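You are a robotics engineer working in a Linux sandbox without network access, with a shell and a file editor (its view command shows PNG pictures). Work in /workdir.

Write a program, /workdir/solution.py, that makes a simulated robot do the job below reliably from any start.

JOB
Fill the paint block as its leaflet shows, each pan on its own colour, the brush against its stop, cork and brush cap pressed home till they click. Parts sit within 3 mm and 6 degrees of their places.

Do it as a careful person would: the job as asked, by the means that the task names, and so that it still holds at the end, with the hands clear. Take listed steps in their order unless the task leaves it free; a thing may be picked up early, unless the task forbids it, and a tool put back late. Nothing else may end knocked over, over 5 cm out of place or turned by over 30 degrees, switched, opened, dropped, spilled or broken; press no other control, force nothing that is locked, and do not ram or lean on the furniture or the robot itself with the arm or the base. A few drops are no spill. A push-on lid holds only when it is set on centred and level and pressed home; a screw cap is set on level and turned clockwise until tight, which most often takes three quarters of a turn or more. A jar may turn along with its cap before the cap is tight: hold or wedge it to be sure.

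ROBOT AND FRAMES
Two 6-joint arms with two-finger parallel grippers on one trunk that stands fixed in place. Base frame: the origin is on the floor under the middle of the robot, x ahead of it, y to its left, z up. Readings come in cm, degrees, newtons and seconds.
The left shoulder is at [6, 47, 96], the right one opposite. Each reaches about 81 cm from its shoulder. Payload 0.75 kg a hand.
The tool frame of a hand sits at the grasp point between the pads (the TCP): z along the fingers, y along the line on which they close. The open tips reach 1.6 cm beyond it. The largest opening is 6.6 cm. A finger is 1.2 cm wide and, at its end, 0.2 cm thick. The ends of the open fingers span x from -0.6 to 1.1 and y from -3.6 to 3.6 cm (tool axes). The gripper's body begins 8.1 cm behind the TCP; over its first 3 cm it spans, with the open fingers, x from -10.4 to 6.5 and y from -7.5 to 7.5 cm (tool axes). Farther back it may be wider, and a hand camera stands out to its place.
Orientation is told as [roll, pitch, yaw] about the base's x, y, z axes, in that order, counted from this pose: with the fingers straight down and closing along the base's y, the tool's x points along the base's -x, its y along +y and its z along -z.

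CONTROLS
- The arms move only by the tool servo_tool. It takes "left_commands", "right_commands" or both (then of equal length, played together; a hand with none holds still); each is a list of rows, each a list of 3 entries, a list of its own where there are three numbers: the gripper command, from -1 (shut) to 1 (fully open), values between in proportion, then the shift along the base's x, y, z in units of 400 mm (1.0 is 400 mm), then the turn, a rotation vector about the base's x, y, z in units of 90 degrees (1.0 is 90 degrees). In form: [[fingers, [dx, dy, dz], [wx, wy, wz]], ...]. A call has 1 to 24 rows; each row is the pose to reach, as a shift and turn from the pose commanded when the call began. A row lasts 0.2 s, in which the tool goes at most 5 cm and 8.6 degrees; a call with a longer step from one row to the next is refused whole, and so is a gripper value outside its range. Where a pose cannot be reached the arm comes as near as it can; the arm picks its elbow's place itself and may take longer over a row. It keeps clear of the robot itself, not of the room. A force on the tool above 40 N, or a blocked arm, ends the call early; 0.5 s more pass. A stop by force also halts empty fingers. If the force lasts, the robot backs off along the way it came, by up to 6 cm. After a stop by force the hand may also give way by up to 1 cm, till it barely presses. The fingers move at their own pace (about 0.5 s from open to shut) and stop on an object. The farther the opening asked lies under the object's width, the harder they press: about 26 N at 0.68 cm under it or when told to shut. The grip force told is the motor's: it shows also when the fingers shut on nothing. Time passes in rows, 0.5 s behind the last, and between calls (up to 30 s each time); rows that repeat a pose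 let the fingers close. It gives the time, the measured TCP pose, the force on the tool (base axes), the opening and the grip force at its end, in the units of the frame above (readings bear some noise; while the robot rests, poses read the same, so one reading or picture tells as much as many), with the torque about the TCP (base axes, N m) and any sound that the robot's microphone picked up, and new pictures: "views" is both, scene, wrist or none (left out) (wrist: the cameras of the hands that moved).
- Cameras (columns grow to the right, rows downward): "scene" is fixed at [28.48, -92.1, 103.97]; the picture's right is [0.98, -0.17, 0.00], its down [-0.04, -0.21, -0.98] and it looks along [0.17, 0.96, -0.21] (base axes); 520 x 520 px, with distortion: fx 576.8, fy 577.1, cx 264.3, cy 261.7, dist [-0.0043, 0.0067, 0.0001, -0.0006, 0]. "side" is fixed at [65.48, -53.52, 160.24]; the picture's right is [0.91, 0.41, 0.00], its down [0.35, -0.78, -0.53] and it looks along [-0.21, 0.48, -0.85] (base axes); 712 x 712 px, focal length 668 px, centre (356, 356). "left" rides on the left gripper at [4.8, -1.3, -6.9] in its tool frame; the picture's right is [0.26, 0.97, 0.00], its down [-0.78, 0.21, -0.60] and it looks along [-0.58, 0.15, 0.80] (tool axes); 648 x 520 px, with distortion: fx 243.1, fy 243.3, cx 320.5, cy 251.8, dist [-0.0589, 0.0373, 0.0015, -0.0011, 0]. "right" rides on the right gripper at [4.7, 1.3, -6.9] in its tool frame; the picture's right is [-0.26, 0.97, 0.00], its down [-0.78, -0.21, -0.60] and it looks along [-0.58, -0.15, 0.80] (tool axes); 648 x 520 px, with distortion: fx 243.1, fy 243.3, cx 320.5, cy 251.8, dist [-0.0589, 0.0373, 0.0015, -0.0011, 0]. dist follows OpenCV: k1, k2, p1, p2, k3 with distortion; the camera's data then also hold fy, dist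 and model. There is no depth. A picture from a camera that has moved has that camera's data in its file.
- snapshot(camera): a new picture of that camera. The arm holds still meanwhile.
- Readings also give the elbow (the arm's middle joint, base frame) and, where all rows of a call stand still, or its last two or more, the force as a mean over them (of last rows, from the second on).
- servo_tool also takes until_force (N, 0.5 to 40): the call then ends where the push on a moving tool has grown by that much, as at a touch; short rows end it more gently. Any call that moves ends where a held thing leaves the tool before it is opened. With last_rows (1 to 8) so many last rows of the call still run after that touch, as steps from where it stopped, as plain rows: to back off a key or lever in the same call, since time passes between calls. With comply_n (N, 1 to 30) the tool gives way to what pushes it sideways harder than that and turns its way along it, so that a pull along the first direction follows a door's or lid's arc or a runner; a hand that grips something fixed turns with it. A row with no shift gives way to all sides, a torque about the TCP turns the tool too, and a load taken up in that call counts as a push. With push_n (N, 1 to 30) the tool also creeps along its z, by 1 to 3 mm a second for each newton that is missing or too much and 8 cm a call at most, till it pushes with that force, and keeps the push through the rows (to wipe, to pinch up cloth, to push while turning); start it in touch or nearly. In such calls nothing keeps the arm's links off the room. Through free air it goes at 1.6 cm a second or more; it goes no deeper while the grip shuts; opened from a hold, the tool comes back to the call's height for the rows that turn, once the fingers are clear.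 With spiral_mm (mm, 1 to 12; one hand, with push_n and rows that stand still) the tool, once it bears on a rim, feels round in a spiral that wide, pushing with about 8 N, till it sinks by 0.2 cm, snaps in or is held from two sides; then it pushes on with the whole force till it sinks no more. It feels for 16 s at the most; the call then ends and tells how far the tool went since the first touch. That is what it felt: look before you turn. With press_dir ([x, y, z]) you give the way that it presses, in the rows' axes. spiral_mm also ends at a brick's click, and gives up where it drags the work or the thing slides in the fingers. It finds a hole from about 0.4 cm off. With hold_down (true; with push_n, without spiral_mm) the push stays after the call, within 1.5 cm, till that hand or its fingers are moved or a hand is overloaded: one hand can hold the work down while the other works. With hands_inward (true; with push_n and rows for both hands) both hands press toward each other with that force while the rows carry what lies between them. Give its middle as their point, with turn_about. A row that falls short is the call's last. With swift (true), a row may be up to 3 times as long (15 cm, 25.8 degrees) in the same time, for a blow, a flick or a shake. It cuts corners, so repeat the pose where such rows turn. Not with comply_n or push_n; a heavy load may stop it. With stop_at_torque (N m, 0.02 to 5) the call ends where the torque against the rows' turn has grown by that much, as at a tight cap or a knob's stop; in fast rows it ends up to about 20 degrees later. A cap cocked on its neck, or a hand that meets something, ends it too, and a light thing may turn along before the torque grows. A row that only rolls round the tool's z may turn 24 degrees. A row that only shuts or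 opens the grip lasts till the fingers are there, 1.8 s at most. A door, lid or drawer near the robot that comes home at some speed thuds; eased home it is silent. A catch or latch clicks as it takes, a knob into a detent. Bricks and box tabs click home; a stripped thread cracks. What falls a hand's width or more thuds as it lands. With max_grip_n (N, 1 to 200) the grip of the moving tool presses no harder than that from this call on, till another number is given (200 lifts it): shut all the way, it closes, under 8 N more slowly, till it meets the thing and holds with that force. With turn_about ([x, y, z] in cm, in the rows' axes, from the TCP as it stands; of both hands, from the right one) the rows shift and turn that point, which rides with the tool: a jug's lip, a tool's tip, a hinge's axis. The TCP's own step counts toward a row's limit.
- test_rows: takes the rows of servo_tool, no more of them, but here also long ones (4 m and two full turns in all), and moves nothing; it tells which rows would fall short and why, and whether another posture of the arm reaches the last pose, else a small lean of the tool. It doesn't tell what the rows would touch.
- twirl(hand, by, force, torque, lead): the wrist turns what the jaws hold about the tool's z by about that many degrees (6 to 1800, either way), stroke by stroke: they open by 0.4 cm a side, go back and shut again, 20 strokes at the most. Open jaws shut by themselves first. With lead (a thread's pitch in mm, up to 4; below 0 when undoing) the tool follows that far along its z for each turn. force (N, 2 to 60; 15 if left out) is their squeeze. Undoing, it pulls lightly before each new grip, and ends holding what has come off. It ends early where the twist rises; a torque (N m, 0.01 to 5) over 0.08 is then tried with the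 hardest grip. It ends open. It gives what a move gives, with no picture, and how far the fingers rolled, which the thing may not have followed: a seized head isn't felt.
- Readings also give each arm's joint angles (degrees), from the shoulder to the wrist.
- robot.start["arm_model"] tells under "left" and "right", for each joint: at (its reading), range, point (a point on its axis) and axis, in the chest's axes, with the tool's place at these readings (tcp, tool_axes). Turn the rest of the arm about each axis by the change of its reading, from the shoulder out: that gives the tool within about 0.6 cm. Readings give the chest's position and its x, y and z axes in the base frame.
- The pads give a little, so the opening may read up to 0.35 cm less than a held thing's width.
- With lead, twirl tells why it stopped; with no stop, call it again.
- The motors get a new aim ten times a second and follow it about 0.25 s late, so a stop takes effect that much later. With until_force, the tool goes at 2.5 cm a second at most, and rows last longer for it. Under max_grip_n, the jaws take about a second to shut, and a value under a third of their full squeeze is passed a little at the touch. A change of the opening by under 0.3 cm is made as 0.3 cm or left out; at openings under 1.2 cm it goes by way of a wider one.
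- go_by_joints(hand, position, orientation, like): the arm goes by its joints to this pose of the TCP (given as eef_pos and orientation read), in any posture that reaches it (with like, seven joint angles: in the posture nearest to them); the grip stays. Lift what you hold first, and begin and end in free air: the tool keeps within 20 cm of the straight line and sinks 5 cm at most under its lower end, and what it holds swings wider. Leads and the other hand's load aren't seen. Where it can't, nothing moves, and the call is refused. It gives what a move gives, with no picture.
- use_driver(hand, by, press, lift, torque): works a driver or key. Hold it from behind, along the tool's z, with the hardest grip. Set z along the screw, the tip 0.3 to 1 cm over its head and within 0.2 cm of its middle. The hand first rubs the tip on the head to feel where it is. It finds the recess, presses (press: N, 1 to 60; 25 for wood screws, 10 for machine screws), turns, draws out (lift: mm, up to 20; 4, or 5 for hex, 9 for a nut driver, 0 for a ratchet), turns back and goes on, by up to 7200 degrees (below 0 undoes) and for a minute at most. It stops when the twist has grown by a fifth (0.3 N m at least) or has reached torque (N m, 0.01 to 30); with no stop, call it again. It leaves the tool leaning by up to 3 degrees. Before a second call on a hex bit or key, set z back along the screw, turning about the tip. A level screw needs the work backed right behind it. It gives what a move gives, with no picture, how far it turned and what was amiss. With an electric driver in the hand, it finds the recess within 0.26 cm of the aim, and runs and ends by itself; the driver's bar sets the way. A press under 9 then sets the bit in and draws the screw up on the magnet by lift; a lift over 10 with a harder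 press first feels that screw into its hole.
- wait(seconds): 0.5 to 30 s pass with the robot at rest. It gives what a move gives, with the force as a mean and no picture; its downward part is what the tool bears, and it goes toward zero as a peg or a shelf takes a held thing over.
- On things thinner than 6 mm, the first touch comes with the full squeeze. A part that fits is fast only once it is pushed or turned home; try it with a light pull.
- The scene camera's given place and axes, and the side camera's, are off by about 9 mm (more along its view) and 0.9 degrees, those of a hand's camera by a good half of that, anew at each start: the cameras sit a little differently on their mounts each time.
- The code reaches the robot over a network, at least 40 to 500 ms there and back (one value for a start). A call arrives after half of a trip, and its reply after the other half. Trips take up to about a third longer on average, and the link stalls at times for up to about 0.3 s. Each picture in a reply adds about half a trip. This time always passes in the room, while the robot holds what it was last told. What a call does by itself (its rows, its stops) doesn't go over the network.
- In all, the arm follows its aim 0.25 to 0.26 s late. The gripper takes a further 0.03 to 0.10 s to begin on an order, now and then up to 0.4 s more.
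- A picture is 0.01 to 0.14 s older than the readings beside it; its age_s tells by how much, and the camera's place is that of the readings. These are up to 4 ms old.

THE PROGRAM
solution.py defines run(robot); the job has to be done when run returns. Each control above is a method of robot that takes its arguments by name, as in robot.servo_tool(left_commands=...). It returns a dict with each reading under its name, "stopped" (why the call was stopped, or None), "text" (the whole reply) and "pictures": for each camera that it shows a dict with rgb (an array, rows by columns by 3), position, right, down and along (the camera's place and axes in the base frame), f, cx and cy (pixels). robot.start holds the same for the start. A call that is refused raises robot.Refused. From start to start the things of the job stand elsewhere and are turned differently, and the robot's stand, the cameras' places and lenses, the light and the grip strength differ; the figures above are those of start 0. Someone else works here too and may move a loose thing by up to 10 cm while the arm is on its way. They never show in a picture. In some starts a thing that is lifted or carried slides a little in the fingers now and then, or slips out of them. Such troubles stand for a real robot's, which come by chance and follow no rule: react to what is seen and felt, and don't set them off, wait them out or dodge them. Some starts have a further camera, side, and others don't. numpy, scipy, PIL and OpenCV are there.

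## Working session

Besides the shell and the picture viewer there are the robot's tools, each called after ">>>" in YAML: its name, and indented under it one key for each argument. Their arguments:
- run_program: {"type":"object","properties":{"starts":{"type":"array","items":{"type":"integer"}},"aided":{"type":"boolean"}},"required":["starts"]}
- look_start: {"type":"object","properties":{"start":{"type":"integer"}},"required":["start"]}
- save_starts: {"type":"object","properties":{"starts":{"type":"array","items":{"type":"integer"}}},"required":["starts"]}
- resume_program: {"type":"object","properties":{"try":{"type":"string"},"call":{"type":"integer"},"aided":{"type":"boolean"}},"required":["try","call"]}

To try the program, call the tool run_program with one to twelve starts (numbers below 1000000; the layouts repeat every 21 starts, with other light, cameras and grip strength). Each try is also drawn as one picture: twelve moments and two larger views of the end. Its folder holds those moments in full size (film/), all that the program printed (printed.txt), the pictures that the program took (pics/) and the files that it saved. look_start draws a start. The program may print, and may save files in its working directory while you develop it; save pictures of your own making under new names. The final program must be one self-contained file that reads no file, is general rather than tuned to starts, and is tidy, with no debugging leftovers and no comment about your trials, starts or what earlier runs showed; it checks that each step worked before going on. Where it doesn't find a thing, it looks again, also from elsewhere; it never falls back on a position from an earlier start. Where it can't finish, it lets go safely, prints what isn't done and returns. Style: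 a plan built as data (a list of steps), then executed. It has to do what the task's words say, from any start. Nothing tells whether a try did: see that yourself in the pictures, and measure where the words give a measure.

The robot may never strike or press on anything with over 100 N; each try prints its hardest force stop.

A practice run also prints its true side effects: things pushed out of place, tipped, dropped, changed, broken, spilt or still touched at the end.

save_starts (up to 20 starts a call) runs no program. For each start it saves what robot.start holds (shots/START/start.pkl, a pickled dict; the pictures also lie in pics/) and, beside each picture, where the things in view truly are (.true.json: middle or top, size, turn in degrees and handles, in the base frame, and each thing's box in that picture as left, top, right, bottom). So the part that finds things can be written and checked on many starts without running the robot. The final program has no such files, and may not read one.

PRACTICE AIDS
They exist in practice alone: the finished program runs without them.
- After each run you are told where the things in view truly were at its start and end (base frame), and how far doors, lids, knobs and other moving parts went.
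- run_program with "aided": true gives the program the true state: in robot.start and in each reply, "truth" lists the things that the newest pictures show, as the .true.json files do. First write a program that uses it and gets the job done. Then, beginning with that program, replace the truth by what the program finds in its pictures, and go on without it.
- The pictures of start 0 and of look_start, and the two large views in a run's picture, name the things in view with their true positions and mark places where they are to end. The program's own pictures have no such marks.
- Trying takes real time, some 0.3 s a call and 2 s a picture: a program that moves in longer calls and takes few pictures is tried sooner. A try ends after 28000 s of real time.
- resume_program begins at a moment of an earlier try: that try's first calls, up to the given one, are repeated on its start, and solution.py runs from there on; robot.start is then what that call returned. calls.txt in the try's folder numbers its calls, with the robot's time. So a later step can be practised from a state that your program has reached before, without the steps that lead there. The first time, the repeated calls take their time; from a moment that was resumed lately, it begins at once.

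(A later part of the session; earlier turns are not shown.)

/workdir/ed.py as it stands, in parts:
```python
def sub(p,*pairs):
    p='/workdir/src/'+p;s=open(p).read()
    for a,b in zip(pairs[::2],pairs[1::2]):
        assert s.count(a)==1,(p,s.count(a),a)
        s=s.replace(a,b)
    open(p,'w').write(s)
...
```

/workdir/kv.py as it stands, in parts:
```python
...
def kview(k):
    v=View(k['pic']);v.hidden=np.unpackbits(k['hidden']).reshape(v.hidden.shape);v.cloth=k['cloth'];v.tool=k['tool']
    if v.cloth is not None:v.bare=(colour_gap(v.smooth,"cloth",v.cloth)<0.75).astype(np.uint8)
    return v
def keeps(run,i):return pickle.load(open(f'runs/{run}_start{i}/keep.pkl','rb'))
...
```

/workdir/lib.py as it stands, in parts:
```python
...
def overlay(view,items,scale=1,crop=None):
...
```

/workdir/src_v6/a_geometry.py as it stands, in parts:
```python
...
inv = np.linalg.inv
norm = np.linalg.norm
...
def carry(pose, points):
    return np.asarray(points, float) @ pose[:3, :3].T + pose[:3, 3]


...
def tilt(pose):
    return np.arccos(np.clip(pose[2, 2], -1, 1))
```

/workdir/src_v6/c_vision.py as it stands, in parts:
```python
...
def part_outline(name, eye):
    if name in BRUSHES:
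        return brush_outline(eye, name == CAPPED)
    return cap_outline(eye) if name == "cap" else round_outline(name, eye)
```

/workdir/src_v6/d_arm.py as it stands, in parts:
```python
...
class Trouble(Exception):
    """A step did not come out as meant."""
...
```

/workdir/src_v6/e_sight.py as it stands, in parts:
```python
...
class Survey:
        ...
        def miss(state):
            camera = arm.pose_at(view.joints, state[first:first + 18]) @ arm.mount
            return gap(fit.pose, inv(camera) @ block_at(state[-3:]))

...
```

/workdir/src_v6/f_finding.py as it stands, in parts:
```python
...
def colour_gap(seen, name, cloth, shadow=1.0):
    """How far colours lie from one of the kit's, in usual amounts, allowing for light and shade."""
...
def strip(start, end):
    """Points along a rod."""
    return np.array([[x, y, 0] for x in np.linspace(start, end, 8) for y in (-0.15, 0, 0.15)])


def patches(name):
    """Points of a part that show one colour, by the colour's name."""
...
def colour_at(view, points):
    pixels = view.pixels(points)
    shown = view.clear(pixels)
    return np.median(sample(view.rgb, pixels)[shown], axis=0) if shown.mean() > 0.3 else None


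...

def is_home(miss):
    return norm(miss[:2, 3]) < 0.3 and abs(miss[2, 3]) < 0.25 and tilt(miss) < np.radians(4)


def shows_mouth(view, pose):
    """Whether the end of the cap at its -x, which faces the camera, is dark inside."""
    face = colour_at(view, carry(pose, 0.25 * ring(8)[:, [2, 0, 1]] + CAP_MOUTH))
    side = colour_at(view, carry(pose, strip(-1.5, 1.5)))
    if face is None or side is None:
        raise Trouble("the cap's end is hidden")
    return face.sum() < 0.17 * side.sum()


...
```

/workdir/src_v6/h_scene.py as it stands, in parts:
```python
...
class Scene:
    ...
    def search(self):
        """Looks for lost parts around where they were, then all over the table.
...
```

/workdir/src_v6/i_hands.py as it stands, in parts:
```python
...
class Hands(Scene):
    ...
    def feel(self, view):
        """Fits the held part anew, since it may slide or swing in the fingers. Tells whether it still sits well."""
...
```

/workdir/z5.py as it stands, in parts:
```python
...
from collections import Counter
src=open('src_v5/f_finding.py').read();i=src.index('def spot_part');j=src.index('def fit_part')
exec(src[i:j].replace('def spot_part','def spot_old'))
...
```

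View /workdir/a.png

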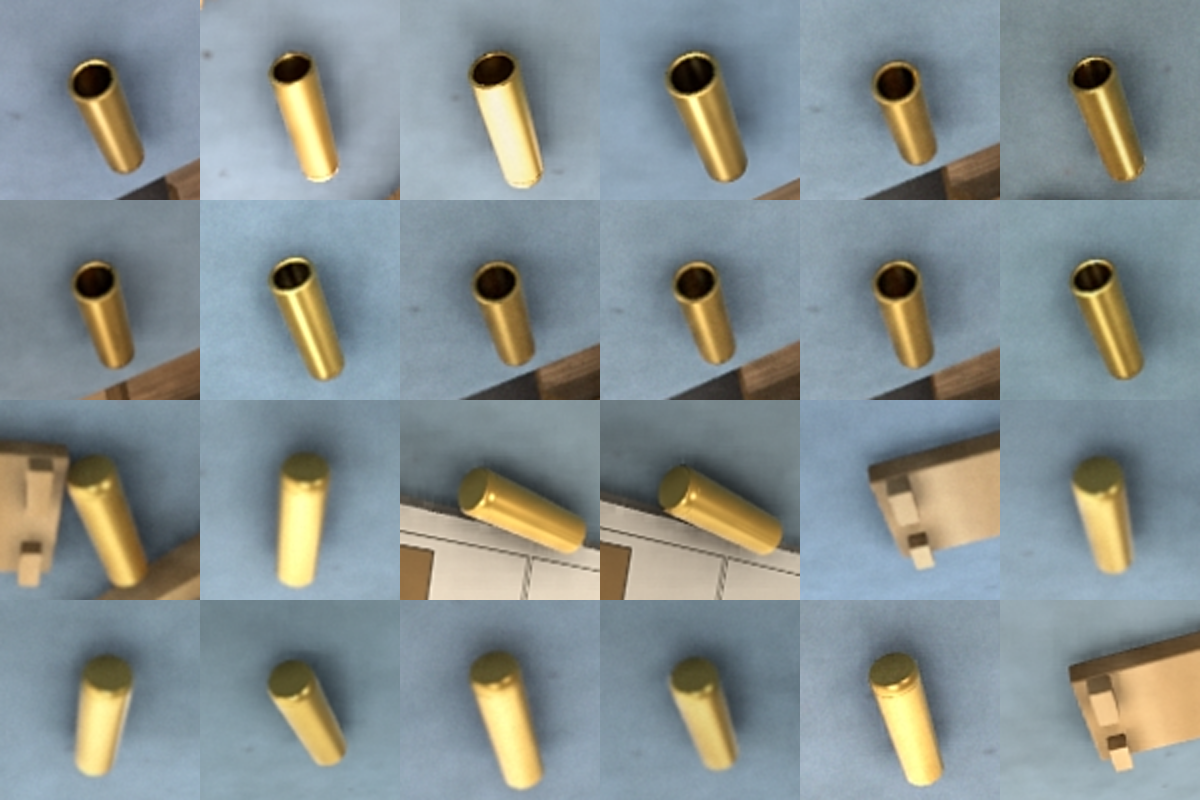

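```bash
cd /workdir && python - <<'E'
from ed import *
sub('f_finding.py','''    side = colour_at(view, carry(pose, strip(-1.5, 1.5)))
    if face is None or side is None:
        raise Trouble("the cap's end is hidden")
    return face.sum() < 0.17 * side.sum()
''','''    if face is None:
        raise Trouble("the cap's end is hidden")
    return face.sum() < 0.27 * view.cloth.sum()
''','''def is_home(miss):
    return norm(miss[:2, 3]) < 0.3 and abs(miss[2, 3]) < 0.25 and tilt(miss) < np.radians(4)
''','''def is_home(miss):
    """Whether a round part sits in its place. Glare shrinks its image, so it may seem to lie too low."""
    return norm(miss[:2, 3]) < 0.3 and -0.55 < miss[2, 3] < 0.25 and tilt(miss) < np.radians(4)
''')
E
cat > t54.py <<'E'
import glob,re,numpy as np,collections
np.set_printoptions(precision=2,suppress=True,linewidth=200)
D=collections.defaultdict(list)
for f in sorted(glob.glob('runs/0[1-3]*_start*/dev.txt')):
    run=f.split('/')[1]
    if int(run[:3])<20:continue
    for l in open(f):
        m=re.search(r'^\[(\d+)\]\s+inspect ([a-z ]+) \[([^\]]*)\]',l)
        if m:D[m.group(2)].append((run,int(m.group(1)),np.array(m.group(3).split(),float)))
for n,L in D.items():
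    a=np.array([x[2] for x in L]);lat=np.hypot(a[:,0],a[:,1]);t=np.hypot(a[:,3],a[:,4])
    print(n,len(a),'lat',np.percentile(lat,[50,95,99,100]),'z',np.percentile(a[:,2],[0,1,5,50,95,99,100]),'tilt',np.percentile(t,[50,95,99,100]))
    if 'brush' not in n:
        for x,la,ti in zip(L,lat,t):
            if la>.22 or x[2][2]>.2 or ti>3.2:print('    ',x)
E
python t54.py; cat runs/0[23]*_start*/printed.txt | grep -v "^skew\|^drop\|is filled" | sed 's/seat the [a-z]* pan: the [a-z]* /seat PAN: the PAN /' | sort | uniq -c | sort -rn | head -60
```

```text
red 100 lat [0.05 0.08 0.1  0.1 ] z [-0.08 -0.05 -0.03  0.    0.02  0.03  0.03] tilt [0.47 0.74 0.85 0.85]
orange 116 lat [0.05 0.09 0.11 0.13] z [-0.14 -0.1  -0.06 -0.02  0.01  0.02  0.02] tilt [0.43 0.86 1.13 1.36]
yellow 183 lat [0.06 0.12 0.15 0.16] z [-0.3  -0.27 -0.18 -0.07 -0.01  0.01  0.03] tilt [0.48 1.19 1.82 2.27]
blue 120 lat [0.06 0.1  0.12 0.12] z [-0.04 -0.04 -0.04 -0.01  0.    0.01  0.01] tilt [0.34 0.64 0.76 0.84]
purple 100 lat [0.06 0.09 0.11 0.12] z [-0.11 -0.06 -0.04 -0.03  0.    0.01  0.02] tilt [0.43 0.83 1.02 1.07]
pink 135 lat [0.06 0.13 0.14 0.14] z [-0.22 -0.18 -0.13 -0.05  0.    0.02  0.19] tilt [ 0.38  1.05  1.37 13.37]
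     ('029_start108', 106, array([-0.07, -0.06,  0.19, -9.39,  9.52, -0.  ]))
black 128 lat [0.05 0.09 0.1  0.28] z [-0.1  -0.05 -0.05 -0.02  0.    0.02  0.34] tilt [ 0.29  0.59  1.02 17.  ]
     ('029_start107', 112, array([-0.12,  0.25,  0.34, 13.88,  9.81,  0.  ]))
brown 118 lat [0.05 0.1  0.12 0.12] z [-0.08 -0.08 -0.06 -0.02  0.01  0.02  0.02] tilt [0.36 0.68 0.92 0.98]
green 101 lat [0.05 0.11 0.32 0.34] z [-0.17 -0.17 -0.14 -0.06  0.07  0.39  0.59] tilt [ 0.48  1.1  15.83 18.31]
     ('029_start106', 138, array([-0.18,  0.29,  0.59,  0.43, -4.29,  0.  ]))
     ('029_start106', 144, array([-0.12,  0.3 ,  0.39, 15.93,  9.03,  0.  ]))
     ('029_start106', 150, array([-0.08,  0.23,  0.35, 13.65,  8.01,  0.  ]))
     ('029_start106', 162, array([-0.08,  0.13,  0.23,  7.5 ,  9.32, -0.  ]))
dish 141 lat [0.06 0.1  0.12 0.15] z [-0.09 -0.09 -0.07 -0.01  0.03  0.03  0.14] tilt [0.45 0.83 1.05 4.45]
     ('037_start133', 172, array([ 0.04,  0.14,  0.14,  4.1 , -1.73,  0.  ]))
pot 96 lat [0.05 0.1  0.11 0.14] z [-0.2  -0.2  -0.2  -0.11 -0.03  0.01  0.04] tilt [0.35 0.76 3.92 4.01]
     ('020_start48', 178, array([ 0.04,  0.08, -0.06,  0.59, -3.97,  0.  ]))
     ('022_start60', 158, array([ 0.03,  0.04, -0.05, -1.36, -3.67,  0.  ]))
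cork 190 lat [0.09 0.17 0.19 0.37] z [-0.09 -0.09 -0.05  0.06  0.18  0.23  0.37] tilt [0.73 1.89 3.46 9.81]
     ('020_start44', 169, array([-0.04, -0.07,  0.02, -3.08,  1.56,  0.  ]))
     ('024_start82', 157, array([-0.31,  0.21,  0.37,  3.34,  9.22, -0.  ]))
     ('029_start113', 197, array([ 0.05, -0.21,  0.23, -0.86,  0.08,  0.  ]))
     ('031_start51', 219, array([ 0.  , -0.16,  0.06, -2.77,  2.13, -0.  ]))
     ('037_start132', 177, array([ 0.09, -0.17,  0.26, -1.6 , -0.65,  0.  ]))
brush 140 lat [0.11 0.2  0.27 0.32] z [-0.12 -0.05 -0.01  0.12  0.26  0.28  0.31] tilt [0.36 0.77 1.13 1.5 ]
capped brush 121 lat [0.07 0.16 0.21 0.21] z [-0.33 -0.28 -0.21 -0.01  0.19  0.21  0.28] tilt [1.36 2.46 2.92 3.23]
     29 seat PAN: the PAN thing left the tool
     13 (let go of dish )
     12 lead the cap over the bristles: the cap is out of reach
     12 (toppled pot 90 )
     11 seat the dish: the held thing left the tool
     11 (let go of cap )
     10 lead the cap over the bristles: the held thing left the tool
     10 (toppled cork 90 )
     10 (let go of pot )
      9 (toppled pot 80 )
      8 seat the pot: the held thing left the tool
      8 seat the pot: not in sight: pot
      8 draw the block near: the block has moved
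      7 topple pot 90: not in sight: pot
      7 make safe: there is no room to put the cap down
      7 lay the brush against its stop: the held thing left the tool
      7 lay the brush against its stop: not in sight: brush
      7 draw the block near: the held thing left the tool
      7 cork the pot: the held thing left the tool
      7 (let go of cork )
      7 (let go of brush )
      7 (let go of blue )
      6 seat the dish: the dish is out of reach
      6 seat PAN: the PAN is out of reach
      6 lead the cap over the bristles: a hand is not free
      6 draw the block near: not in sight: pot
      6 (toppled dish 90 )
      6 (let go of purple )
      5 seat the green pan: not in sight: green
      5 seat the brown pan: not in sight: brown
      5 look over the table: the left hand can't get a look there
      5 lead the cap over the bristles: the cap can't be taken in a way that serves
      5 lay the brush against its stop: the brush is out of reach
      5 draw the block near: the pink is out of reach
      5 (let go of green )
      4 on end 0 [0]
      4 lead the cap over the bristles: the right arm stopped: stopped in row 6 (right hand): the held thing left the tool; the commanded pose is now the measured one
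      4 draw the block near: not in sight: purple
      4 (let go of red )
      3 seat the pot: the pot sits badly in the fingers
      3 seat the dish: the dish sits badly in the fingers
      3 on end 0 [180]
      3 not done: drop 3; not in place: red, orange, yellow, purple, pink, green, pot, cork, cap
      3 lay the brush against its stop: the brush doesn't lie against its stop
      3 (toppled purple 90 )
      3 (toppled blue 90 )
      3 (let go of pink )
      3 (let go of brown )
      2 withdraw: there is no room to put the cap down
      2 seat PAN: the PAN doesn't sit in its well
      2 on end 2 [0]
      2 not done: seat the pot; cork the pot; lay the brush against its stop; lead the cap over the bristles; press the cap home; see that the capped brush lies against its stop; check the filled block
      2 not done: lead the cap over the bristles; press the cap home; see that the capped brush lies against its stop; check the filled block
      2 not done: lead the cap over the bristles; not in place: cap
      2 not done: drop 4; not in place: red, orange, yellow, purple, pink, green, pot, cork, cap
      2 not done: draw the block near; seat the red pan; seat the orange pan; seat the yellow pan; seat the blue pan; seat the purple pan; seat the pink pan; seat the black pan; seat the brown pan; seat the green pan; seat the dish; seat the pot; cork the pot; lay the brush against its stop; lead the cap over the bristles; press the cap home; see that the capped brush lies against its stop; check the filled block
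      2 look over the table: the block has moved
      2 lead the cap over the bristles: the cap is not between the fingers
      2 lay the brush against its stop: the brush is not in its place
      2 draw the block near: the right arm stopped: stopped in row 6 (right hand): the held thing left the tool; the commanded pose is now the measured one
```

```bash
cd /workdir && grep -A14 "^\[17[0-2]\].*guide" runs/037_start133/dev.txt | grep -v "   block" | cut -c1-170 | head -20; echo; grep -A10 "^\[178\].*inspect" runs/020_start48/dev.txt | cut -c1-170; echo; grep -B12 -A50 "^\[138\].*inspect" runs/029_start106/dev.txt | grep -v "   block"| cut -c1-170 | grep -v "== "; grep -l "doesn't lie against" runs/0[23]*/printed.txt; grep -c . runs/037_*/printed.txt; cat runs/029_*/printed.txt runs/026_*/printed.txt | sort | uniq -c
```

```text
[170]    guide swerve 20 [-0.03 -0.08  0.4 ] F[-7 -8  3] | [ 0.09 -0.04  0.28] F[ 4  5 -1]
[172]    seated? dish 0.98 0.97 [ 0.14 -0.04  0.14 -1.72 -4.1  -0.  ]
[172]    inspect dish [ 0.04  0.14  0.14  4.1  -1.73  0.  ]
[178]    seated? dish 0.99 0.95 [ 0.05  0.05 -0.01 -0.34 -0.55 -0.  ]
[178]    inspect dish [-0.05  0.05 -0.01  0.55 -0.34 -0.  ]
[178] == seat the pot t 40
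[178] pick pot right at [ 45.53 -15.73  73.91] lean 15 swerve 0
[179]    sight pot 0.85 0.77 [ 45.49 -15.79  73.86] [-0.01 -0.05 -0.05 -0.25 -0.3   0.  ]
[182]    picked True 3.89 [ 0.1   0.    0.04  0.15 -0.06  0.17]
[183]    feel pot 0.90 [-0.01 -0.01  0.05  0.02 -0.02  0.  ]
[184]    guide swerve 0 [-0.27 -0.08  1.22] F[1 1 1]

[178]    inspect pot [ 0.04  0.08 -0.06  0.59 -3.97  0.  ]
[185]    block right 0.85/0.96 190 [ 0.01  0.    0.08 -0.31  0.27  0.03]
[185]    chi 31 True [ 46.14   1.4  -93.38]
[185]    seated? pot 0.95 0.80 [ 0.11 -0.01 -0.17  0.05 -0.05  0.  ]
[185]    inspect pot [ 0.01  0.11 -0.17  0.05  0.05  0.  ]
[185] == cork the pot t 51
[185] pick cork right at [ 53.53 -24.5   74.06] lean 15 swerve 0
[186]    block right 1.00/1.00 23 [ 0.04 -0.14  0.04 -0.01  0.11 -0.06]
[186]    sight cork 0.98 0.97 [ 53.6  -24.51  73.93] [ 0.07 -0.02 -0.14 -0.23  0.27  0.  ]
[189]    picked True 3.84 [-0.01  0.   -0.05 -0.18  0.04 -0.23]
[190]    block right 0.89/0.96 195 [ 0.02 -0.02  0.02 -0.27  0.19  0.08]

[127]    inspect brown [-0.02  0.01 -0.03  0.15 -0.22  0.  ]
[127] pick green left at [40.02 19.53 73.98] lean 9 swerve 0
[128]    sight green 1.00 0.99 [39.97 19.6  73.98] [-0.05  0.06 -0.   -0.   -0.17 -0.  ]
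[131]    picked True 2.66 [ 0.03  0.   -0.19 -0.12 -0.03  0.13]
[133]    feel green 1.00 [ 0.37  0.   -0.02 -0.43 -1.42 -0.  ]
[134]    guide swerve -90 [-0.29 -0.24  1.03] F[0 0 2]
[136]    guide swerve -90 [-0.15  0.09  0.63] F[0 0 8] | [-0.05  0.26  0.64] F[-3  4  8]
[138]    seated? green 0.56 0.54 [ 0.29  0.18  0.6  -4.29 -0.42 -0.01]
[138]    inspect green [-0.18  0.29  0.59  0.43 -4.29  0.  ]
[144]    seated? green 1.00 0.99 [  0.3    0.12   0.39   8.97 -15.97   0.  ]
[144]    inspect green [-0.12  0.3   0.39 15.93  9.03  0.  ]
[150]    seated? green 0.98 0.96 [  0.23   0.08   0.35   7.94 -13.69   0.01]
[150]    inspect green [-0.08  0.23  0.35 13.65  8.01  0.  ]
[150] TROUBLE the green doesn't sit in its well ['act', 'seat']
[152]    FOUND BLOCK [45.56  3.03 -1.58]
[152] block [ 45.56   3.03 -90.27] front 36.0 {'pot': [64.1, -17.0], 'cork': [43.5, -28.5], 'brush': [42.6, -16.5], 'cap': [51.8, -15.1], 'dish': [68.2, -27.1], 'green': 
[152] pick green left at [42.4  10.23 75.21] lean 9 swerve 10
[153]    seated? green 1.00 0.99 [ 0.03  0.   -0.02  0.11 -0.47 -0.04]
[156]    picked True 2.76 [-0.04  0.    0.03 -0.15 -0.14 -0.15]
[157]    feel green 0.65 [ 0.09  0.05  0.09  1.75 -5.12  0.09]
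[158]    guide swerve 0 [-0.33 -0.14  1.09] F[-4  3  0]
[160]    guide swerve 0 [ 0.06 -0.07  0.38] F[-5  5  4] | [ 0.09 -0.09  0.33] F[ 4 -4 -1]
[162]    seated? green 1.00 0.99 [ 0.13  0.08  0.23  9.27 -7.55  0.02]
[162]    inspect green [-0.08  0.13  0.23  7.5   9.32 -0.  ]
[168]    seated? green 1.00 0.99 [ 0.09 -0.03 -0.02  0.2   0.14  0.  ]
[168]    inspect green [ 0.03  0.09 -0.02 -0.15  0.2  -0.  ]
[168] pick dish right at [ 68.16 -27.1   74.03] lean 21 swerve 0
[170]    sight dish 1.00 1.00 [ 68.51 -26.94  73.89] [ 0.36  0.16 -0.14  0.02 -0.59 -0.  ]
[173]    picked True 4.62 [ 0.13  0.    0.06 -0.21  0.13  0.09]
[174]    feel dish 0.89 [ 0.09  0.01  0.04 -0.13 -0.54  0.  ]
[175]    guide swerve 10 [-0.33  0.03  1.14] F[0 0 2]
[177]    guide swerve 10 [ 0.08 -0.06  0.27] F[-4 -4  1] | [0.06 0.   0.  ] F[ 4  5 -2]
[179]    seated? dish 0.99 0.95 [ 0.04  0.01 -0.   -0.08 -0.32 -0.  ]
[179]    inspect dish [-0.01  0.04 -0.    0.32 -0.08 -0.  ]
[179] pick pot right at [ 64.17 -17.05  73.81] lean 21 swerve 0
runs/022_start55/printed.txt
runs/024_start79/printed.txt
runs/025_start89/printed.txt
runs/037_start130/printed.txt:1
runs/037_start131/printed.txt:1
runs/037_start132/printed.txt:1
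runs/037_start133/printed.txt:1
runs/037_start134/printed.txt:1
runs/037_start135/printed.txt:1
runs/037_start136/printed.txt:6
runs/037_start137/printed.txt:1
runs/037_start138/printed.txt:1
runs/037_start139/printed.txt:1
runs/037_start140/printed.txt:1
runs/037_start141/printed.txt:1
      2 draw the block near: the block has moved
      1 draw the block near: the left arm stopped: stopped in row 5 (left hand): the held thing left the tool; the commanded pose is now the measured one
      1 seat the green pan: the green doesn't sit in its well
      1 seat the pot: the right arm stopped: stopped in row 5 (right hand): the held thing left the tool; the commanded pose is now the measured one
     24 the paint block is filled
```

```bash
cd /workdir && cat > t55.py <<'E'
import glob,re,numpy as np,collections
np.set_printoptions(precision=2,suppress=True,linewidth=200)
D=collections.defaultdict(list)
for f in sorted(glob.glob('runs/0[23]*_start*/dev.txt')):
    run=f.split('/')[1]
    if int(run[:3]) not in (24,25,26,29,37):continue
    L=open(f).read().split('\n');feel=collections.defaultdict(list);seated=collections.defaultdict(list)
    for i,l in enumerate(L):
        m=re.search(r'^\[(\d+)\]\s+(feel|face_bristles|cap_on_bristles) ([a-z ]+) ([\d.]+) \[',l)
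        if m:
            if m.group(2)=='feel':feel[m.group(1),m.group(3)].append(float(m.group(4)))
            else:D[m.group(2)].append((float(m.group(4)),run,m.group(1)))
        m=re.search(r'^\[(\d+)\]\s+(sight|seated\?) ([a-z ]+) ([\d.]+) ([\d.]+) \[',l)
        if m:D[m.group(2)+' '+(m.group(3) if m.group(3) in('dish','pot','cork','brush','cap','capped brush') else 'pan')].append((float(m.group(5)),run,m.group(1)+m.group(3)))
        if 'heard: snap' in l and 'heard' not in L[i-1]:
            p=next(x for x in L[i:] if ' press ' in x);v=np.array(re.search(r'array\(\[([^\]]*)\]',p).group(1).split(','),float)
            D['click '+('cap' if 'left' in p and 'right' in p else 'cork')].append((-np.hypot(*v[:2]) if 'left' in p and 'right' in p else v[2],run,l[:6]))
    for (n,name),v in feel.items():D['feel '+(name if name in('dish','pot','cork','brush','cap') else 'pan')].append((max(v),run,n))
for n,L in sorted(D.items()):
    L.sort();a=np.array([x[0] for x in L])
    print(n,len(a),np.percentile(a,[1,5,50]),[(round(x[0],2),x[1].replace('_start',':'),x[2]) for x in L[:7]])
E
python t55.py
```

```text
cap_on_bristles 60 [0.62 0.71 0.81] [(0.54, '037:136', '257'), (0.68, '026:101', '206'), (0.68, '026:102', '236'), (0.71, '029:109', '196'), (0.74, '025:86', '221'), (0.74, '026:103', '196'), (0.74, '029:106', '237')]
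click cap 58 [-9.49 -9.49 -9.22] [(np.float64(-9.49), '024:81', '[214] '), (np.float64(-9.49), '024:82', '[207] '), (np.float64(-9.49), '025:84', '[254] '), (np.float64(-9.49), '025:86', '[233] '), (np.float64(-9.49), '026:102', '[246] '), (np.float64(-9.49), '026:103', '[206] '), (np.float64(-9.49), '026:99', '[254] ')]
click cork 58 [-16. -16. -11.] [(np.float64(-16.0), '024:79', '[202] '), (np.float64(-16.0), '024:80', '[164] '), (np.float64(-16.0), '025:83', '[194] '), (np.float64(-16.0), '025:86', '[187] '), (np.float64(-16.0), '025:89', '[189] '), (np.float64(-16.0), '025:91', '[201] '), (np.float64(-16.0), '025:93', '[179] ')]
face_bristles 129 [0.82 0.91 0.98] [(0.79, '025:91', '225'), (0.8, '025:89', '237'), (0.86, '025:89', '238'), (0.86, '029:111', '209'), (0.88, '024:75', '199'), (0.88, '029:107', '200'), (0.91, '024:78', '235')]
feel brush 60 [0.55 0.58 0.71] [(0.55, '025:83', '202'), (0.55, '026:100', '211'), (0.57, '025:86', '195'), (0.58, '026:98', '193'), (0.58, '029:114', '195'), (0.59, '029:112', '208'), (0.6, '024:75', '181')]
feel cap 190 [0.89 0.92 1.  ] [(0.82, '025:84', '233'), (0.89, '037:138', '196'), (0.89, '037:141', '232'), (0.9, '025:91', '224'), (0.9, '029:117', '199'), (0.91, '024:81', '195'), (0.91, '026:102', '229')]
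feel cork 63 [0.64 0.69 0.83] [(0.63, '026:101', '161'), (0.64, '024:76', '174'), (0.64, '037:131', '176'), (0.69, '026:97', '174'), (0.7, '037:139', '174'), (0.71, '025:89', '178'), (0.72, '029:106', '195')]
feel dish 86 [0.79 0.84 0.93] [(0.76, '026:99', '33'), (0.79, '024:73', '184'), (0.84, '024:78', '33'), (0.84, '026:104', '159'), (0.84, '037:135', '146'), (0.85, '025:89', '158'), (0.86, '029:116', '139')]
feel pan 641 [0.59 0.89 0.98] [(0.27, '026:94', '62'), (0.44, '037:136', '59'), (0.46, '025:71', '52'), (0.49, '024:73', '62'), (0.53, '037:134', '51'), (0.55, '029:115', '62'), (0.58, '024:78', '129')]
feel pot 72 [0.84 0.86 0.92] [(0.84, '024:73', '195'), (0.84, '026:102', '172'), (0.85, '024:78', '188'), (0.86, '024:73', '197'), (0.86, '026:96', '153'), (0.87, '024:80', '143'), (0.87, '029:110', '168')]
seated? brush 63 [0.33 0.35 0.75] [(0.32, '024:78', '223brush'), (0.33, '025:83', '210brush'), (0.33, '037:140', '201brush'), (0.34, '026:102', '209brush'), (0.39, '024:80', '179brush'), (0.42, '025:93', '194brush'), (0.43, '029:108', '195brush')]
seated? capped brush 60 [0.53 0.68 0.81] [(0.37, '024:80', '231capped brush'), (0.64, '026:98', '237capped brush'), (0.66, '037:138', '223capped brush'), (0.68, '026:100', '253capped brush'), (0.68, '037:133', '253capped brush'), (0.7, '024:73', '278capped brush'), (0.7, '029:112', '250capped brush')]
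seated? cork 176 [0.76 0.8  0.88] [(0.62, '037:138', '224cork'), (0.71, '024:82', '157cork'), (0.77, '029:117', '169cork'), (0.78, '029:116', '220cork'), (0.79, '024:75', '168cork'), (0.79, '037:136', '358cork'), (0.8, '025:71', '253cork')]
seated? dish 125 [0.24 0.76 0.97] [(0.17, '029:106', '23dish'), (0.24, '029:114', '21dish'), (0.24, '029:114', '21dish'), (0.25, '029:106', '23dish'), (0.49, '037:139', '235dish'), (0.71, '026:103', '215dish'), (0.76, '037:134', '254dish')]
seated? pan 1167 [0.51 0.6  0.93] [(0.41, '025:83', '248yellow'), (0.44, '029:113', '105yellow'), (0.46, '024:77', '237yellow'), (0.46, '026:101', '75yellow'), (0.47, '029:106', '258yellow'), (0.48, '029:109', '216yellow'), (0.49, '025:83', '93yellow')]
seated? pot 58 [0.71 0.74 0.8 ] [(0.7, '037:141', '191pot'), (0.71, '026:104', '184pot'), (0.72, '029:110', '173pot'), (0.74, '025:88', '159pot'), (0.74, '029:109', '149pot'), (0.75, '025:71', '185pot'), (0.75, '037:137', '159pot')]
sight brush 58 [0.35 0.37 0.73] [(0.33, '025:83', '198brush'), (0.36, '024:78', '212brush'), (0.36, '037:132', '186brush'), (0.37, '024:80', '168brush'), (0.38, '025:92', '203brush'), (0.38, '025:93', '183brush'), (0.61, '026:98', '188brush')]
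sight cap 126 [0.77 0.82 0.94] [(0.61, '024:79', '232cap'), (0.76, '024:75', '189cap'), (0.78, '024:74', '192cap'), (0.79, '024:80', '182cap'), (0.79, '025:90', '198cap'), (0.8, '029:110', '206cap'), (0.82, '026:98', '202cap')]
sight cork 68 [0.73 0.79 0.95] [(0.71, '024:76', '177cork'), (0.74, '024:76', '169cork'), (0.74, '026:97', '177cork'), (0.77, '026:97', '169cork'), (0.84, '037:139', '169cork'), (0.86, '024:77', '29cork'), (0.87, '037:136', '208cork')]
sight dish 116 [0.55 0.92 0.98] [(0.48, '024:78', '36dish'), (0.53, '037:141', '36dish'), (0.64, '026:99', '36dish'), (0.87, '037:139', '149dish'), (0.89, '026:98', '149dish'), (0.91, '024:77', '148dish'), (0.92, '037:134', '29dish')]
sight pan 750 [0.46 0.66 0.98] [(0.0, '026:94', '65pink'), (0.34, '029:115', '156black'), (0.37, '025:86', '77yellow'), (0.38, '024:82', '56yellow'), (0.38, '025:88', '67yellow'), (0.43, '026:101', '66yellow'), (0.44, '029:109', '59yellow')]
sight pot 84 [0.42 0.67 0.77] [(0.0, '025:87', '36pot'), (0.5, '025:83', '167pot'), (0.66, '029:109', '140pot'), (0.67, '025:86', '33pot'), (0.67, '029:117', '149pot'), (0.68, '024:78', '184pot'), (0.68, '025:87', '29pot')]
```

```bash
cd /workdir && cat src/c_vision.py; cat > t56.py <<'E'
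from kv import *
ims=[]
def show(run,i,n,tag):
    K=[k for k in keeps(run,i) if k['n']==n and k['tag']==tag]
    if not K:print('none',run,i,n);return
    k=K[0];v=kview(k);P=inv(v.pose)@k['fit']
    im=overlay(v,[(P,part_outline(k['name'],inv(P)[:3,3]),(0,0,255))],.62);cv2.putText(im,f"{run}:{i} {n} {tag} {k['name']}",(5,15),0,.5,(255,255,255),2);ims.append(im)
    if k['name']=='brush' and v.cloth is not None:print(run,i,{p:(None if (c:=colour_at(v,carry(k['fit'],pts))) is None else round(float(colour_gap(c,p,v.cloth)),2)) for p,pts in patches('brush').items()})
for a in [('026',94,62,'feel'),('037',136,59,'feel'),('025',71,52,'feel'),('024',73,62,'feel'),('037',134,51,'feel'),('029',115,62,'feel'),('024',78,129,'feel'),('026',101,161,'feel'),('037',131,176,'feel'),('025',83,202,'feel'),('026',100,211,'feel'),('024',78,223,'seated'),('037',140,201,'seated'),('024',80,231,'seated'),('037',132,186,'sight'),('025',86,77,'sight')]:show(*a)
while len(ims)%4:ims.append(ims[0]*0)
cv2.imwrite('a.png',np.vstack([np.hstack(ims[j:j+4]) for j in range(0,len(ims),4)]))
E
python t56.py
```

```text
# ---------------------------------------------------------------- pictures and edge fitting

class View:
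    """A picture with its lens, its camera's pose and a mask of what is hidden in it."""

    def __init__(self, data):
        self.rgb = np.asarray(data["rgb"], np.float32)
        self.smooth = cv2.GaussianBlur(self.rgb, (0, 0), 0.7)
        self.focal = np.array([data["f"], data.get("fy", data["f"])])
        self.centre = np.array([data["cx"], data["cy"]])
        self.dist = np.array(data.get("dist", np.zeros(5)), float)
        self.pose = frame(upright(np.array([data["right"], data["down"], data["along"]]).T), data["position"])
        self.hidden = np.zeros(self.rgb.shape[:2], np.uint8)
        self.keenness = 0.8                             # how many pixels an edge may lie off its true place

    def tints(self):
        """The same view with light and shade taken out."""
        view = copy.copy(self)
        view.rgb, view.smooth = [1500 * (image + 5) / (image + 5).sum(-1, keepdims=True)
                                 for image in (self.rgb, self.smooth)]
        view.keenness = 1.3
        return view

    def project(self, points):
        """Pixels of points given in the camera's frame."""
        xy = np.clip(points[..., :2] / np.maximum(points[..., 2:], 0.3), -2.5, 2.5)
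        x, y = xy[..., 0], xy[..., 1]
        k1, k2, p1, p2, k3 = self.dist
        r2 = x * x + y * y
        radial = 1 + r2 * (k1 + r2 * (k2 + r2 * k3))
        bent = np.stack([x * radial + 2 * p1 * x * y + p2 * (r2 + 2 * x * x),
                         y * radial + 2 * p2 * x * y + p1 * (r2 + 2 * y * y)], -1)
        return bent * self.focal + self.centre

    def pixels(self, world_points):
        return self.project(carry(inv(self.pose), world_points))

    def clear(self, pixels, mask=None):
        """Which pixels lie inside the picture and are not hidden."""
        height, width = self.hidden.shape
        u, v = np.rint(pixels[..., 0]).astype(int), np.rint(pixels[..., 1]).astype(int)
        inside = (u > 2) & (u < width - 3) & (v > 2) & (v < height - 3)
        hidden = self.hidden if mask is None else self.hidden | mask
        return inside & (hidden[np.clip(v, 0, height - 1), np.clip(u, 0, width - 1)] == 0)

    def cover(self, hulls, margin=3):
        """A mask of the convex bodies whose corners are given in the camera's frame."""
        mask = np.zeros_like(self.hidden)
        for points in hulls:
            if (points[:, 2] > 0.5).any():
                outline = cv2.convexHull(np.rint(self.project(points)).astype(np.int32))
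                cv2.fillConvexPoly(mask, outline, 1)
        return cv2.dilate(mask, np.ones((2 * margin + 1,) * 2, np.uint8))

    def from_above(self, low, high, height, step):
        """The plane at `height` as a map (rows along x, columns along y), and where it was seen."""
        x, y = np.meshgrid(np.arange(low[0], high[0], step), np.arange(low[1], high[1], step), indexing="ij")
        pixels = self.pixels(np.stack([x, y, np.full(x.shape, height)], -1))
        return sample(self.smooth, pixels), self.clear(pixels)


def sample(image, pixels):
    grid = pixels.astype(np.float32).reshape(len(pixels), -1, 2)
    values = cv2.remap(image, grid, None, cv2.INTER_LINEAR, borderMode=cv2.BORDER_REPLICATE)
    return values.reshape(pixels.shape[:-1] + image.shape[2:])


# An edge table has one row for each point on a body's outline: the point, the outline's direction,
# a direction across it, and the way the colour changes going across (zeros where any change will do).

def edges(points, tangents, across, change):
    return np.hstack([np.broadcast_to(part, np.shape(points))
                      for part in (points, tangents, across, unit(change))])


def circle_edges(centre, radius, change, count=32, across=None):
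    out = ring(count)
    return edges(centre + radius * out, np.cross(UP, out), out if across is None else across, change)


def line_edges(start, end, across, change, count):
    share = (np.arange(count)[:, None] + 0.5) / count
    start, end = np.asarray(start, float), np.asarray(end, float)
    return edges(start + (end - start) * share, unit(end - start), across, change)


def drawn(view, pose, table):
    """Where an edge table falls in the picture: pixels and normals."""
    points = carry(pose, table[:, :3])
    pixels = view.project(points)
    tangents = unit(view.project(points + 0.01 * table[:, 3:6] @ pose[:3, :3].T) - pixels)
    across = view.project(points + 0.01 * table[:, 6:9] @ pose[:3, :3].T) - pixels
    normals = np.c_[-tangents[:, 1], tangents[:, 0]]
    return pixels, normals * np.where((normals * across).sum(1) < 0, -1, 1)[:, None]


def strength(slopes, change):
    """How well colour slopes (..., point, rgb) agree with the expected changes."""
    return np.where(change.any(1), (slopes * change).sum(-1), norm(slopes, axis=-1))


def find_edges(view, pixels, normals, change, reach):
    """The offset along each normal of the best edge within reach, and whether there is one."""
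    offsets = np.arange(-reach - 1, reach + 1.01, 0.5)
    profile = sample(view.smooth, pixels + normals * offsets[:, None, None])
    slope = strength(profile[2:] - profile[:-2], change)
    middle = offsets[2:-2, None]
    peaks = (slope[1:-1] >= slope[:-2]) & (slope[1:-1] > slope[2:]) & (slope[1:-1] > 6)
    merit = peaks * np.minimum(slope[1:-1], 40) * np.exp(-(middle / reach) ** 2)
    best, each = merit.argmax(0), np.arange(len(pixels))
    before, peak, after = slope[best, each], slope[best + 1, each], slope[best + 2, each]
    between = 0.25 * (before - after) / np.minimum(before - 2 * peak + after, -1e-6)
    return middle[best, 0] + np.clip(between, -0.5, 0.5), peaks[best, each]


def best_of(view, poses, table, mask=None, blur=1.5):
    """The pose (camera's frame) among `poses` at which the picture shows the edges best."""
    image = cv2.GaussianBlur(view.rgb, (0, 0), blur)
    normals = drawn(view, poses[len(poses) // 2], table)[1]
    pixels = view.project(table[:, :3] @ poses[:, :3, :3].transpose(0, 2, 1) + poses[:, None, :3, 3])
    slopes = sample(image, pixels + blur * normals) - sample(image, pixels - blur * normals)
    merit = np.clip(strength(slopes, table[:, 9:]), -15, 45) - 5
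    return poses[(merit * view.clear(pixels, mask)).sum(1).argmax()]


class Fit:
    """A body's pose in a camera's frame, fitted to the edges of a picture.

    `outline` gives the edge table for an eye at a point of the body's frame. `spread` has a column
    for each way in which the body may lie off `expected`, as long as its usual amount.
    """

    def __init__(self, view, outline, expected, spread, reaches, start=None, mask=None):
        self.pose = expected if start is None else start
        self.covariance = spread @ spread.T
        self.sought, self.shown = 0, 0.0                # the outline's points in view, as a number and a share
        self.share = self.loose_share = 0.0             # the share of those with an edge right on them, or near
        amounts = np.linalg.lstsq(spread, gap(expected, self.pose), rcond=None)[0]
        for reach in reaches:
            table = outline(inv(self.pose)[:3, 3])
            pixels, normals = drawn(view, self.pose, table)
            shown = view.clear(pixels, mask)
            if shown.sum() < 10:
                self.share = self.loose_share = 0.0
                return
            self.sought, self.shown = shown.sum(), shown.mean()
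            table, pixels, normals = table[shown], pixels[shown], normals[shown]
            offsets, found = find_edges(view, pixels, normals, table[:, 9:], reach)
            marks = pixels + normals * offsets[:, None]

            def misses(a):
                pose = nudged(expected, spread @ a)
                return ((view.project(carry(pose, table[:, :3])) - marks) * normals).sum(1)

            for _ in range(3):
                miss = misses(amounts)
                slopes = np.array([(misses(amounts + 0.01 * e) - miss) / 0.01 for e in np.eye(len(amounts))])
                noise = 0.2 * reach
                weights = found / (noise ** 2 + miss ** 2) / 2
                normal = (slopes * weights) @ slopes.T + np.eye(len(amounts))
                amounts = amounts - np.linalg.solve(normal, (slopes * weights) @ miss + amounts)
            self.pose = nudged(expected, spread @ amounts)
            self.share, self.loose_share = [np.mean(found & (abs(misses(amounts)) < k * view.keenness)) for k in (1, 2)]
            self.covariance = spread @ inv(normal) @ spread.T


def spread_of(axes, shifts, turns):
    """Freedom to shift along and turn about the columns of `axes` (cm and degrees)."""
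    spread = np.zeros((6, 6))
    spread[:3, :3] = axes * shifts
    spread[3:, 3:] = axes * np.radians(turns)
    return spread


def swept(pose, axes, reaches, steps):
    """The pose shifted over a grid along the columns of `axes`."""
    lines = [np.arange(-np.ceil(r / s), np.ceil(r / s) + 1) * s for r, s in zip(reaches, steps)]
    shifts = np.stack(np.meshgrid(*lines), -1).reshape(-1, len(lines)) @ axes.T
    poses = np.tile(pose, (len(shifts), 1, 1))
    poses[:, :3, 3] += shifts
    return poses


# ---------------------------------------------------------------- outlines

BRIGHTER = np.ones(3)
GREENER = np.array([0.0, 1.0, -0.15])
YELLOWER = np.array([0.0, 1.0, -0.35])
ANY = np.zeros(3)
BLEED = 0.0035                                          # the angle by which a bright ground eats into a dark rod's tint


def finger_corners(opening):
    """For each finger: a point up its back, the two corners of its tip, a point up its far edge."""
    corners = np.array([[1.26, 1.12, -0.84], [0.76, 0.06, 1.66], [-0.24, 0.01, 1.56], [-1.62, 0.38, -2.44]])
    return [(corners + (0, opening / 2, 0)) * (1, side, 1) for side in (-1, 1)]


def finger_outline(opening):
    table = []
    for side, (back, near, far, edge) in zip((-1, 1), finger_corners(opening)):
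        table += [line_edges(back, near + 0.08 * (back - near), (1, 0, 1), BRIGHTER, 20),
                  line_edges(near + 0.15 * (far - near), far + 0.15 * (near - far), (0, -side, 1), BRIGHTER, 10),
                  line_edges(far + 0.05 * (edge - far), edge, (-1, -side, 0), BRIGHTER, 20)]
    return np.vstack(table)


def block_outline(eye, filled=()):
    """The block's top, with its empty wells and the low parts that sit in the others."""
    corners = np.array([[-1, -1, 0], [1, -1, 0], [1, 1, 0], [-1, 1, 0]]) * np.r_[BLOCK_HALF, 0]
    table = [line_edges(a, b, np.cross(b - a, UP), (-1, -0.3, 0.2), 40)
             for a, b in zip(corners, np.roll(corners, -1, 0))]
    for name, (x, y, radius) in WELLS.items():
        centre, foot = np.array([x, y, 0]), HOMES[name][:3, 3]
        if name in filled:
            if name != "pot":
                table.append(round_outline(name, eye - foot)[:40 if name in PAINT else 48:2] + np.r_[foot, [0] * 9])
            continue
        rim = circle_edges(centre, radius - 0.015, BRIGHTER, int(20 * radius))
        table.append(rim[((eye - rim[:, :3]) * rim[:, 6:9]).sum(1) < 0])
        if name in PAINT:
            spot = circle_edges(centre - 0.68 * UP, 0.97, 0.9 * WOOD - PAINT[name], 16)
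            exits = spot[:, :3] + (eye - spot[:, :3]) * 0.68 / (eye[2] + 0.68)
            table.append(spot[norm(exits - centre, axis=1) < radius - 0.2])
    return np.vstack(table)


def facing(table, eye, least):
    """The rows of a ring of edges where the wall faces the eye (or, for `least` below 0, away from it)."""
    lean = (unit(table[:, :3] * (1, 1, 0)) * unit(eye - table[:, :3])).sum(1)
    return table[lean > least] if least > 0 else table[lean < -least]


def round_outline(name, eye, sunk=False):
    """The edges of a round part, in a frame at the middle of its foot."""
    if name in PAINT:
        paint = WHITE - PAINT[name]
        table = [circle_edges(1.6 * UP, 1.265, paint, 40),
                 facing(circle_edges(1.6 * UP, 1.405, (-0.5, -0.5, -0.6), 32), eye, -0.05),
                 facing(circle_edges(1.42 * UP, 1.4, paint, 32, UP), eye, 0.25)]
        if not sunk:
            table.append(facing(circle_edges(0.75 * UP, 1.4, -paint, 48, UP), eye, 0.25))
    elif name == "dish":
        table = [circle_edges(1.8 * UP, 2.09, BRIGHTER, 48), circle_edges(1.8 * UP, 2.4, -BRIGHTER, 48)]
    elif name == "pot":
        table = [circle_edges(4.2 * UP, 1.7, BRIGHTER, 64),
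                 facing(circle_edges(4.2 * UP, 2.0, ANY, 24), eye, -0.05)]
    else:
        table = [facing(circle_edges(2.2 * UP, 1.99, ANY, 64), eye, -0.02),
                 facing(circle_edges(2.2 * UP, 1.99, -BRIGHTER, 32), eye, 0.2),
                 facing(circle_edges(1.1 * UP, 1.99, ANY, 48, UP), eye, 0.2)]
    return np.vstack(table)


def flank_edges(profile, eye, change, density=3):
    """The two sides of a body turned about x from a profile of (x, radius) points."""
    towards, table = unit(eye * (0, 1, 1)), []
    profile = [(x, radius - BLEED * norm(eye - x * AHEAD)) for x, radius in profile]
    for (x0, r0), (x1, r1) in zip(profile[:-1], profile[1:]):
        slope = (r1 - r0) / (x1 - x0)
        cosine = (r0 + slope * (eye[0] - x0)) / norm(eye[1:])
        for side in (-1, 1) if abs(cosine) < 1 else ():
            out = cosine * towards + side * np.sqrt(1 - cosine ** 2) * np.cross(AHEAD, towards)
            table.append(line_edges(x0 * AHEAD + r0 * out, x1 * AHEAD + r1 * out, out - slope * AHEAD,
                                    change, int(np.ceil(density * np.hypot(x1 - x0, r1 - r0)))))
    return np.vstack(table + [np.zeros((0, 12))])


def hoop_edges(x, radius, eye, change, count, side=1):
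    """The half of a hoop about x that is turned to the eye (side 1) or away from it (side -1)."""
    towards, angles = side * unit(eye * (0, 1, 1)), np.linspace(-1, 1, count)[:, None]
    out = np.cos(angles) * towards + np.sin(angles) * np.cross(AHEAD, towards)
    return edges(x * AHEAD + radius * out, np.cross(AHEAD, out), AHEAD, change)


def dome_edges(x, radius, eye, change, end):
    """The outline of a half ball at x that closes the end (1 or -1) of a rod."""
    sight, radius = unit(eye - x * AHEAD), radius - BLEED * norm(eye - x * AHEAD)
    side, angles = unit(np.cross(AHEAD, sight)), np.linspace(-1.2, 1.2, 10)[:, None]
    out = np.cos(angles) * end * np.cross(sight, side) + np.sin(angles) * side
    return edges(x * AHEAD + radius * out, np.cross(sight, out), out, change)


# Rods are fitted to tints. There the handle and the cap are greener, and the bristles less green, than all around.

def bristle_outline(eye, density=10):
    return flank_edges([(4.25, 0.42), (4.9, 0.43), (5.5, 0.34), (6.2, 0.12)], eye, GREENER, density)


def brush_outline(eye, capped):
    """The brush, in a frame at its middle with x toward its tip."""
    table = [flank_edges([(-5.65, 0.62), (2.8, 0.67)], eye, -GREENER), dome_edges(-5.8, 0.62, eye, -GREENER, -1)]
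    if capped:
        table += [flank_edges([(2.9, 0.64), (6.6, 0.64)], eye, -GREENER), hoop_edges(2.7, 0.65, eye, (1, 0, -1), 10)]
    else:
        table += [bristle_outline(eye, 3), hoop_edges(2.8, 0.5 if eye[0] > 2.8 else 0.65, eye, -GREENER, 8),
                  hoop_edges(4.2, 0.39 if eye[0] > 4.2 else 0.48, eye, (1, -0.5, -0.5), 8)]
    return np.vstack(table)


def cap_outline(eye):
    """The cap, in a frame at its middle with x toward its closed end."""
    table = [flank_edges([(-2.05, 0.65), (1.9, 0.65)], eye, -YELLOWER)] * 2
    for end, radius in ((-1, 0.62), (1, 0.55)):
        table.append(hoop_edges(2.1 * end, radius, eye, -end * YELLOWER, 10, -1 if end * eye[0] > 2.1 else 1))
    return np.vstack(table)


def part_outline(name, eye):
    if name in BRUSHES:
        return brush_outline(eye, name == CAPPED)
    return cap_outline(eye) if name == "cap" else round_outline(name, eye)
025 83 {'brush': 0.26, 'ferrule': 0.52, 'bristles': 0.31}
026 100 {'brush': 0.47, 'ferrule': 0.08, 'bristles': 0.54}
024 78 {'brush': 0.18, 'ferrule': 0.17, 'bristles': None}
037 140 {'brush': 0.44, 'ferrule': 0.25, 'bristles': None}
037 132 {'brush': 0.2, 'ferrule': 0.21, 'bristles': None}
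```

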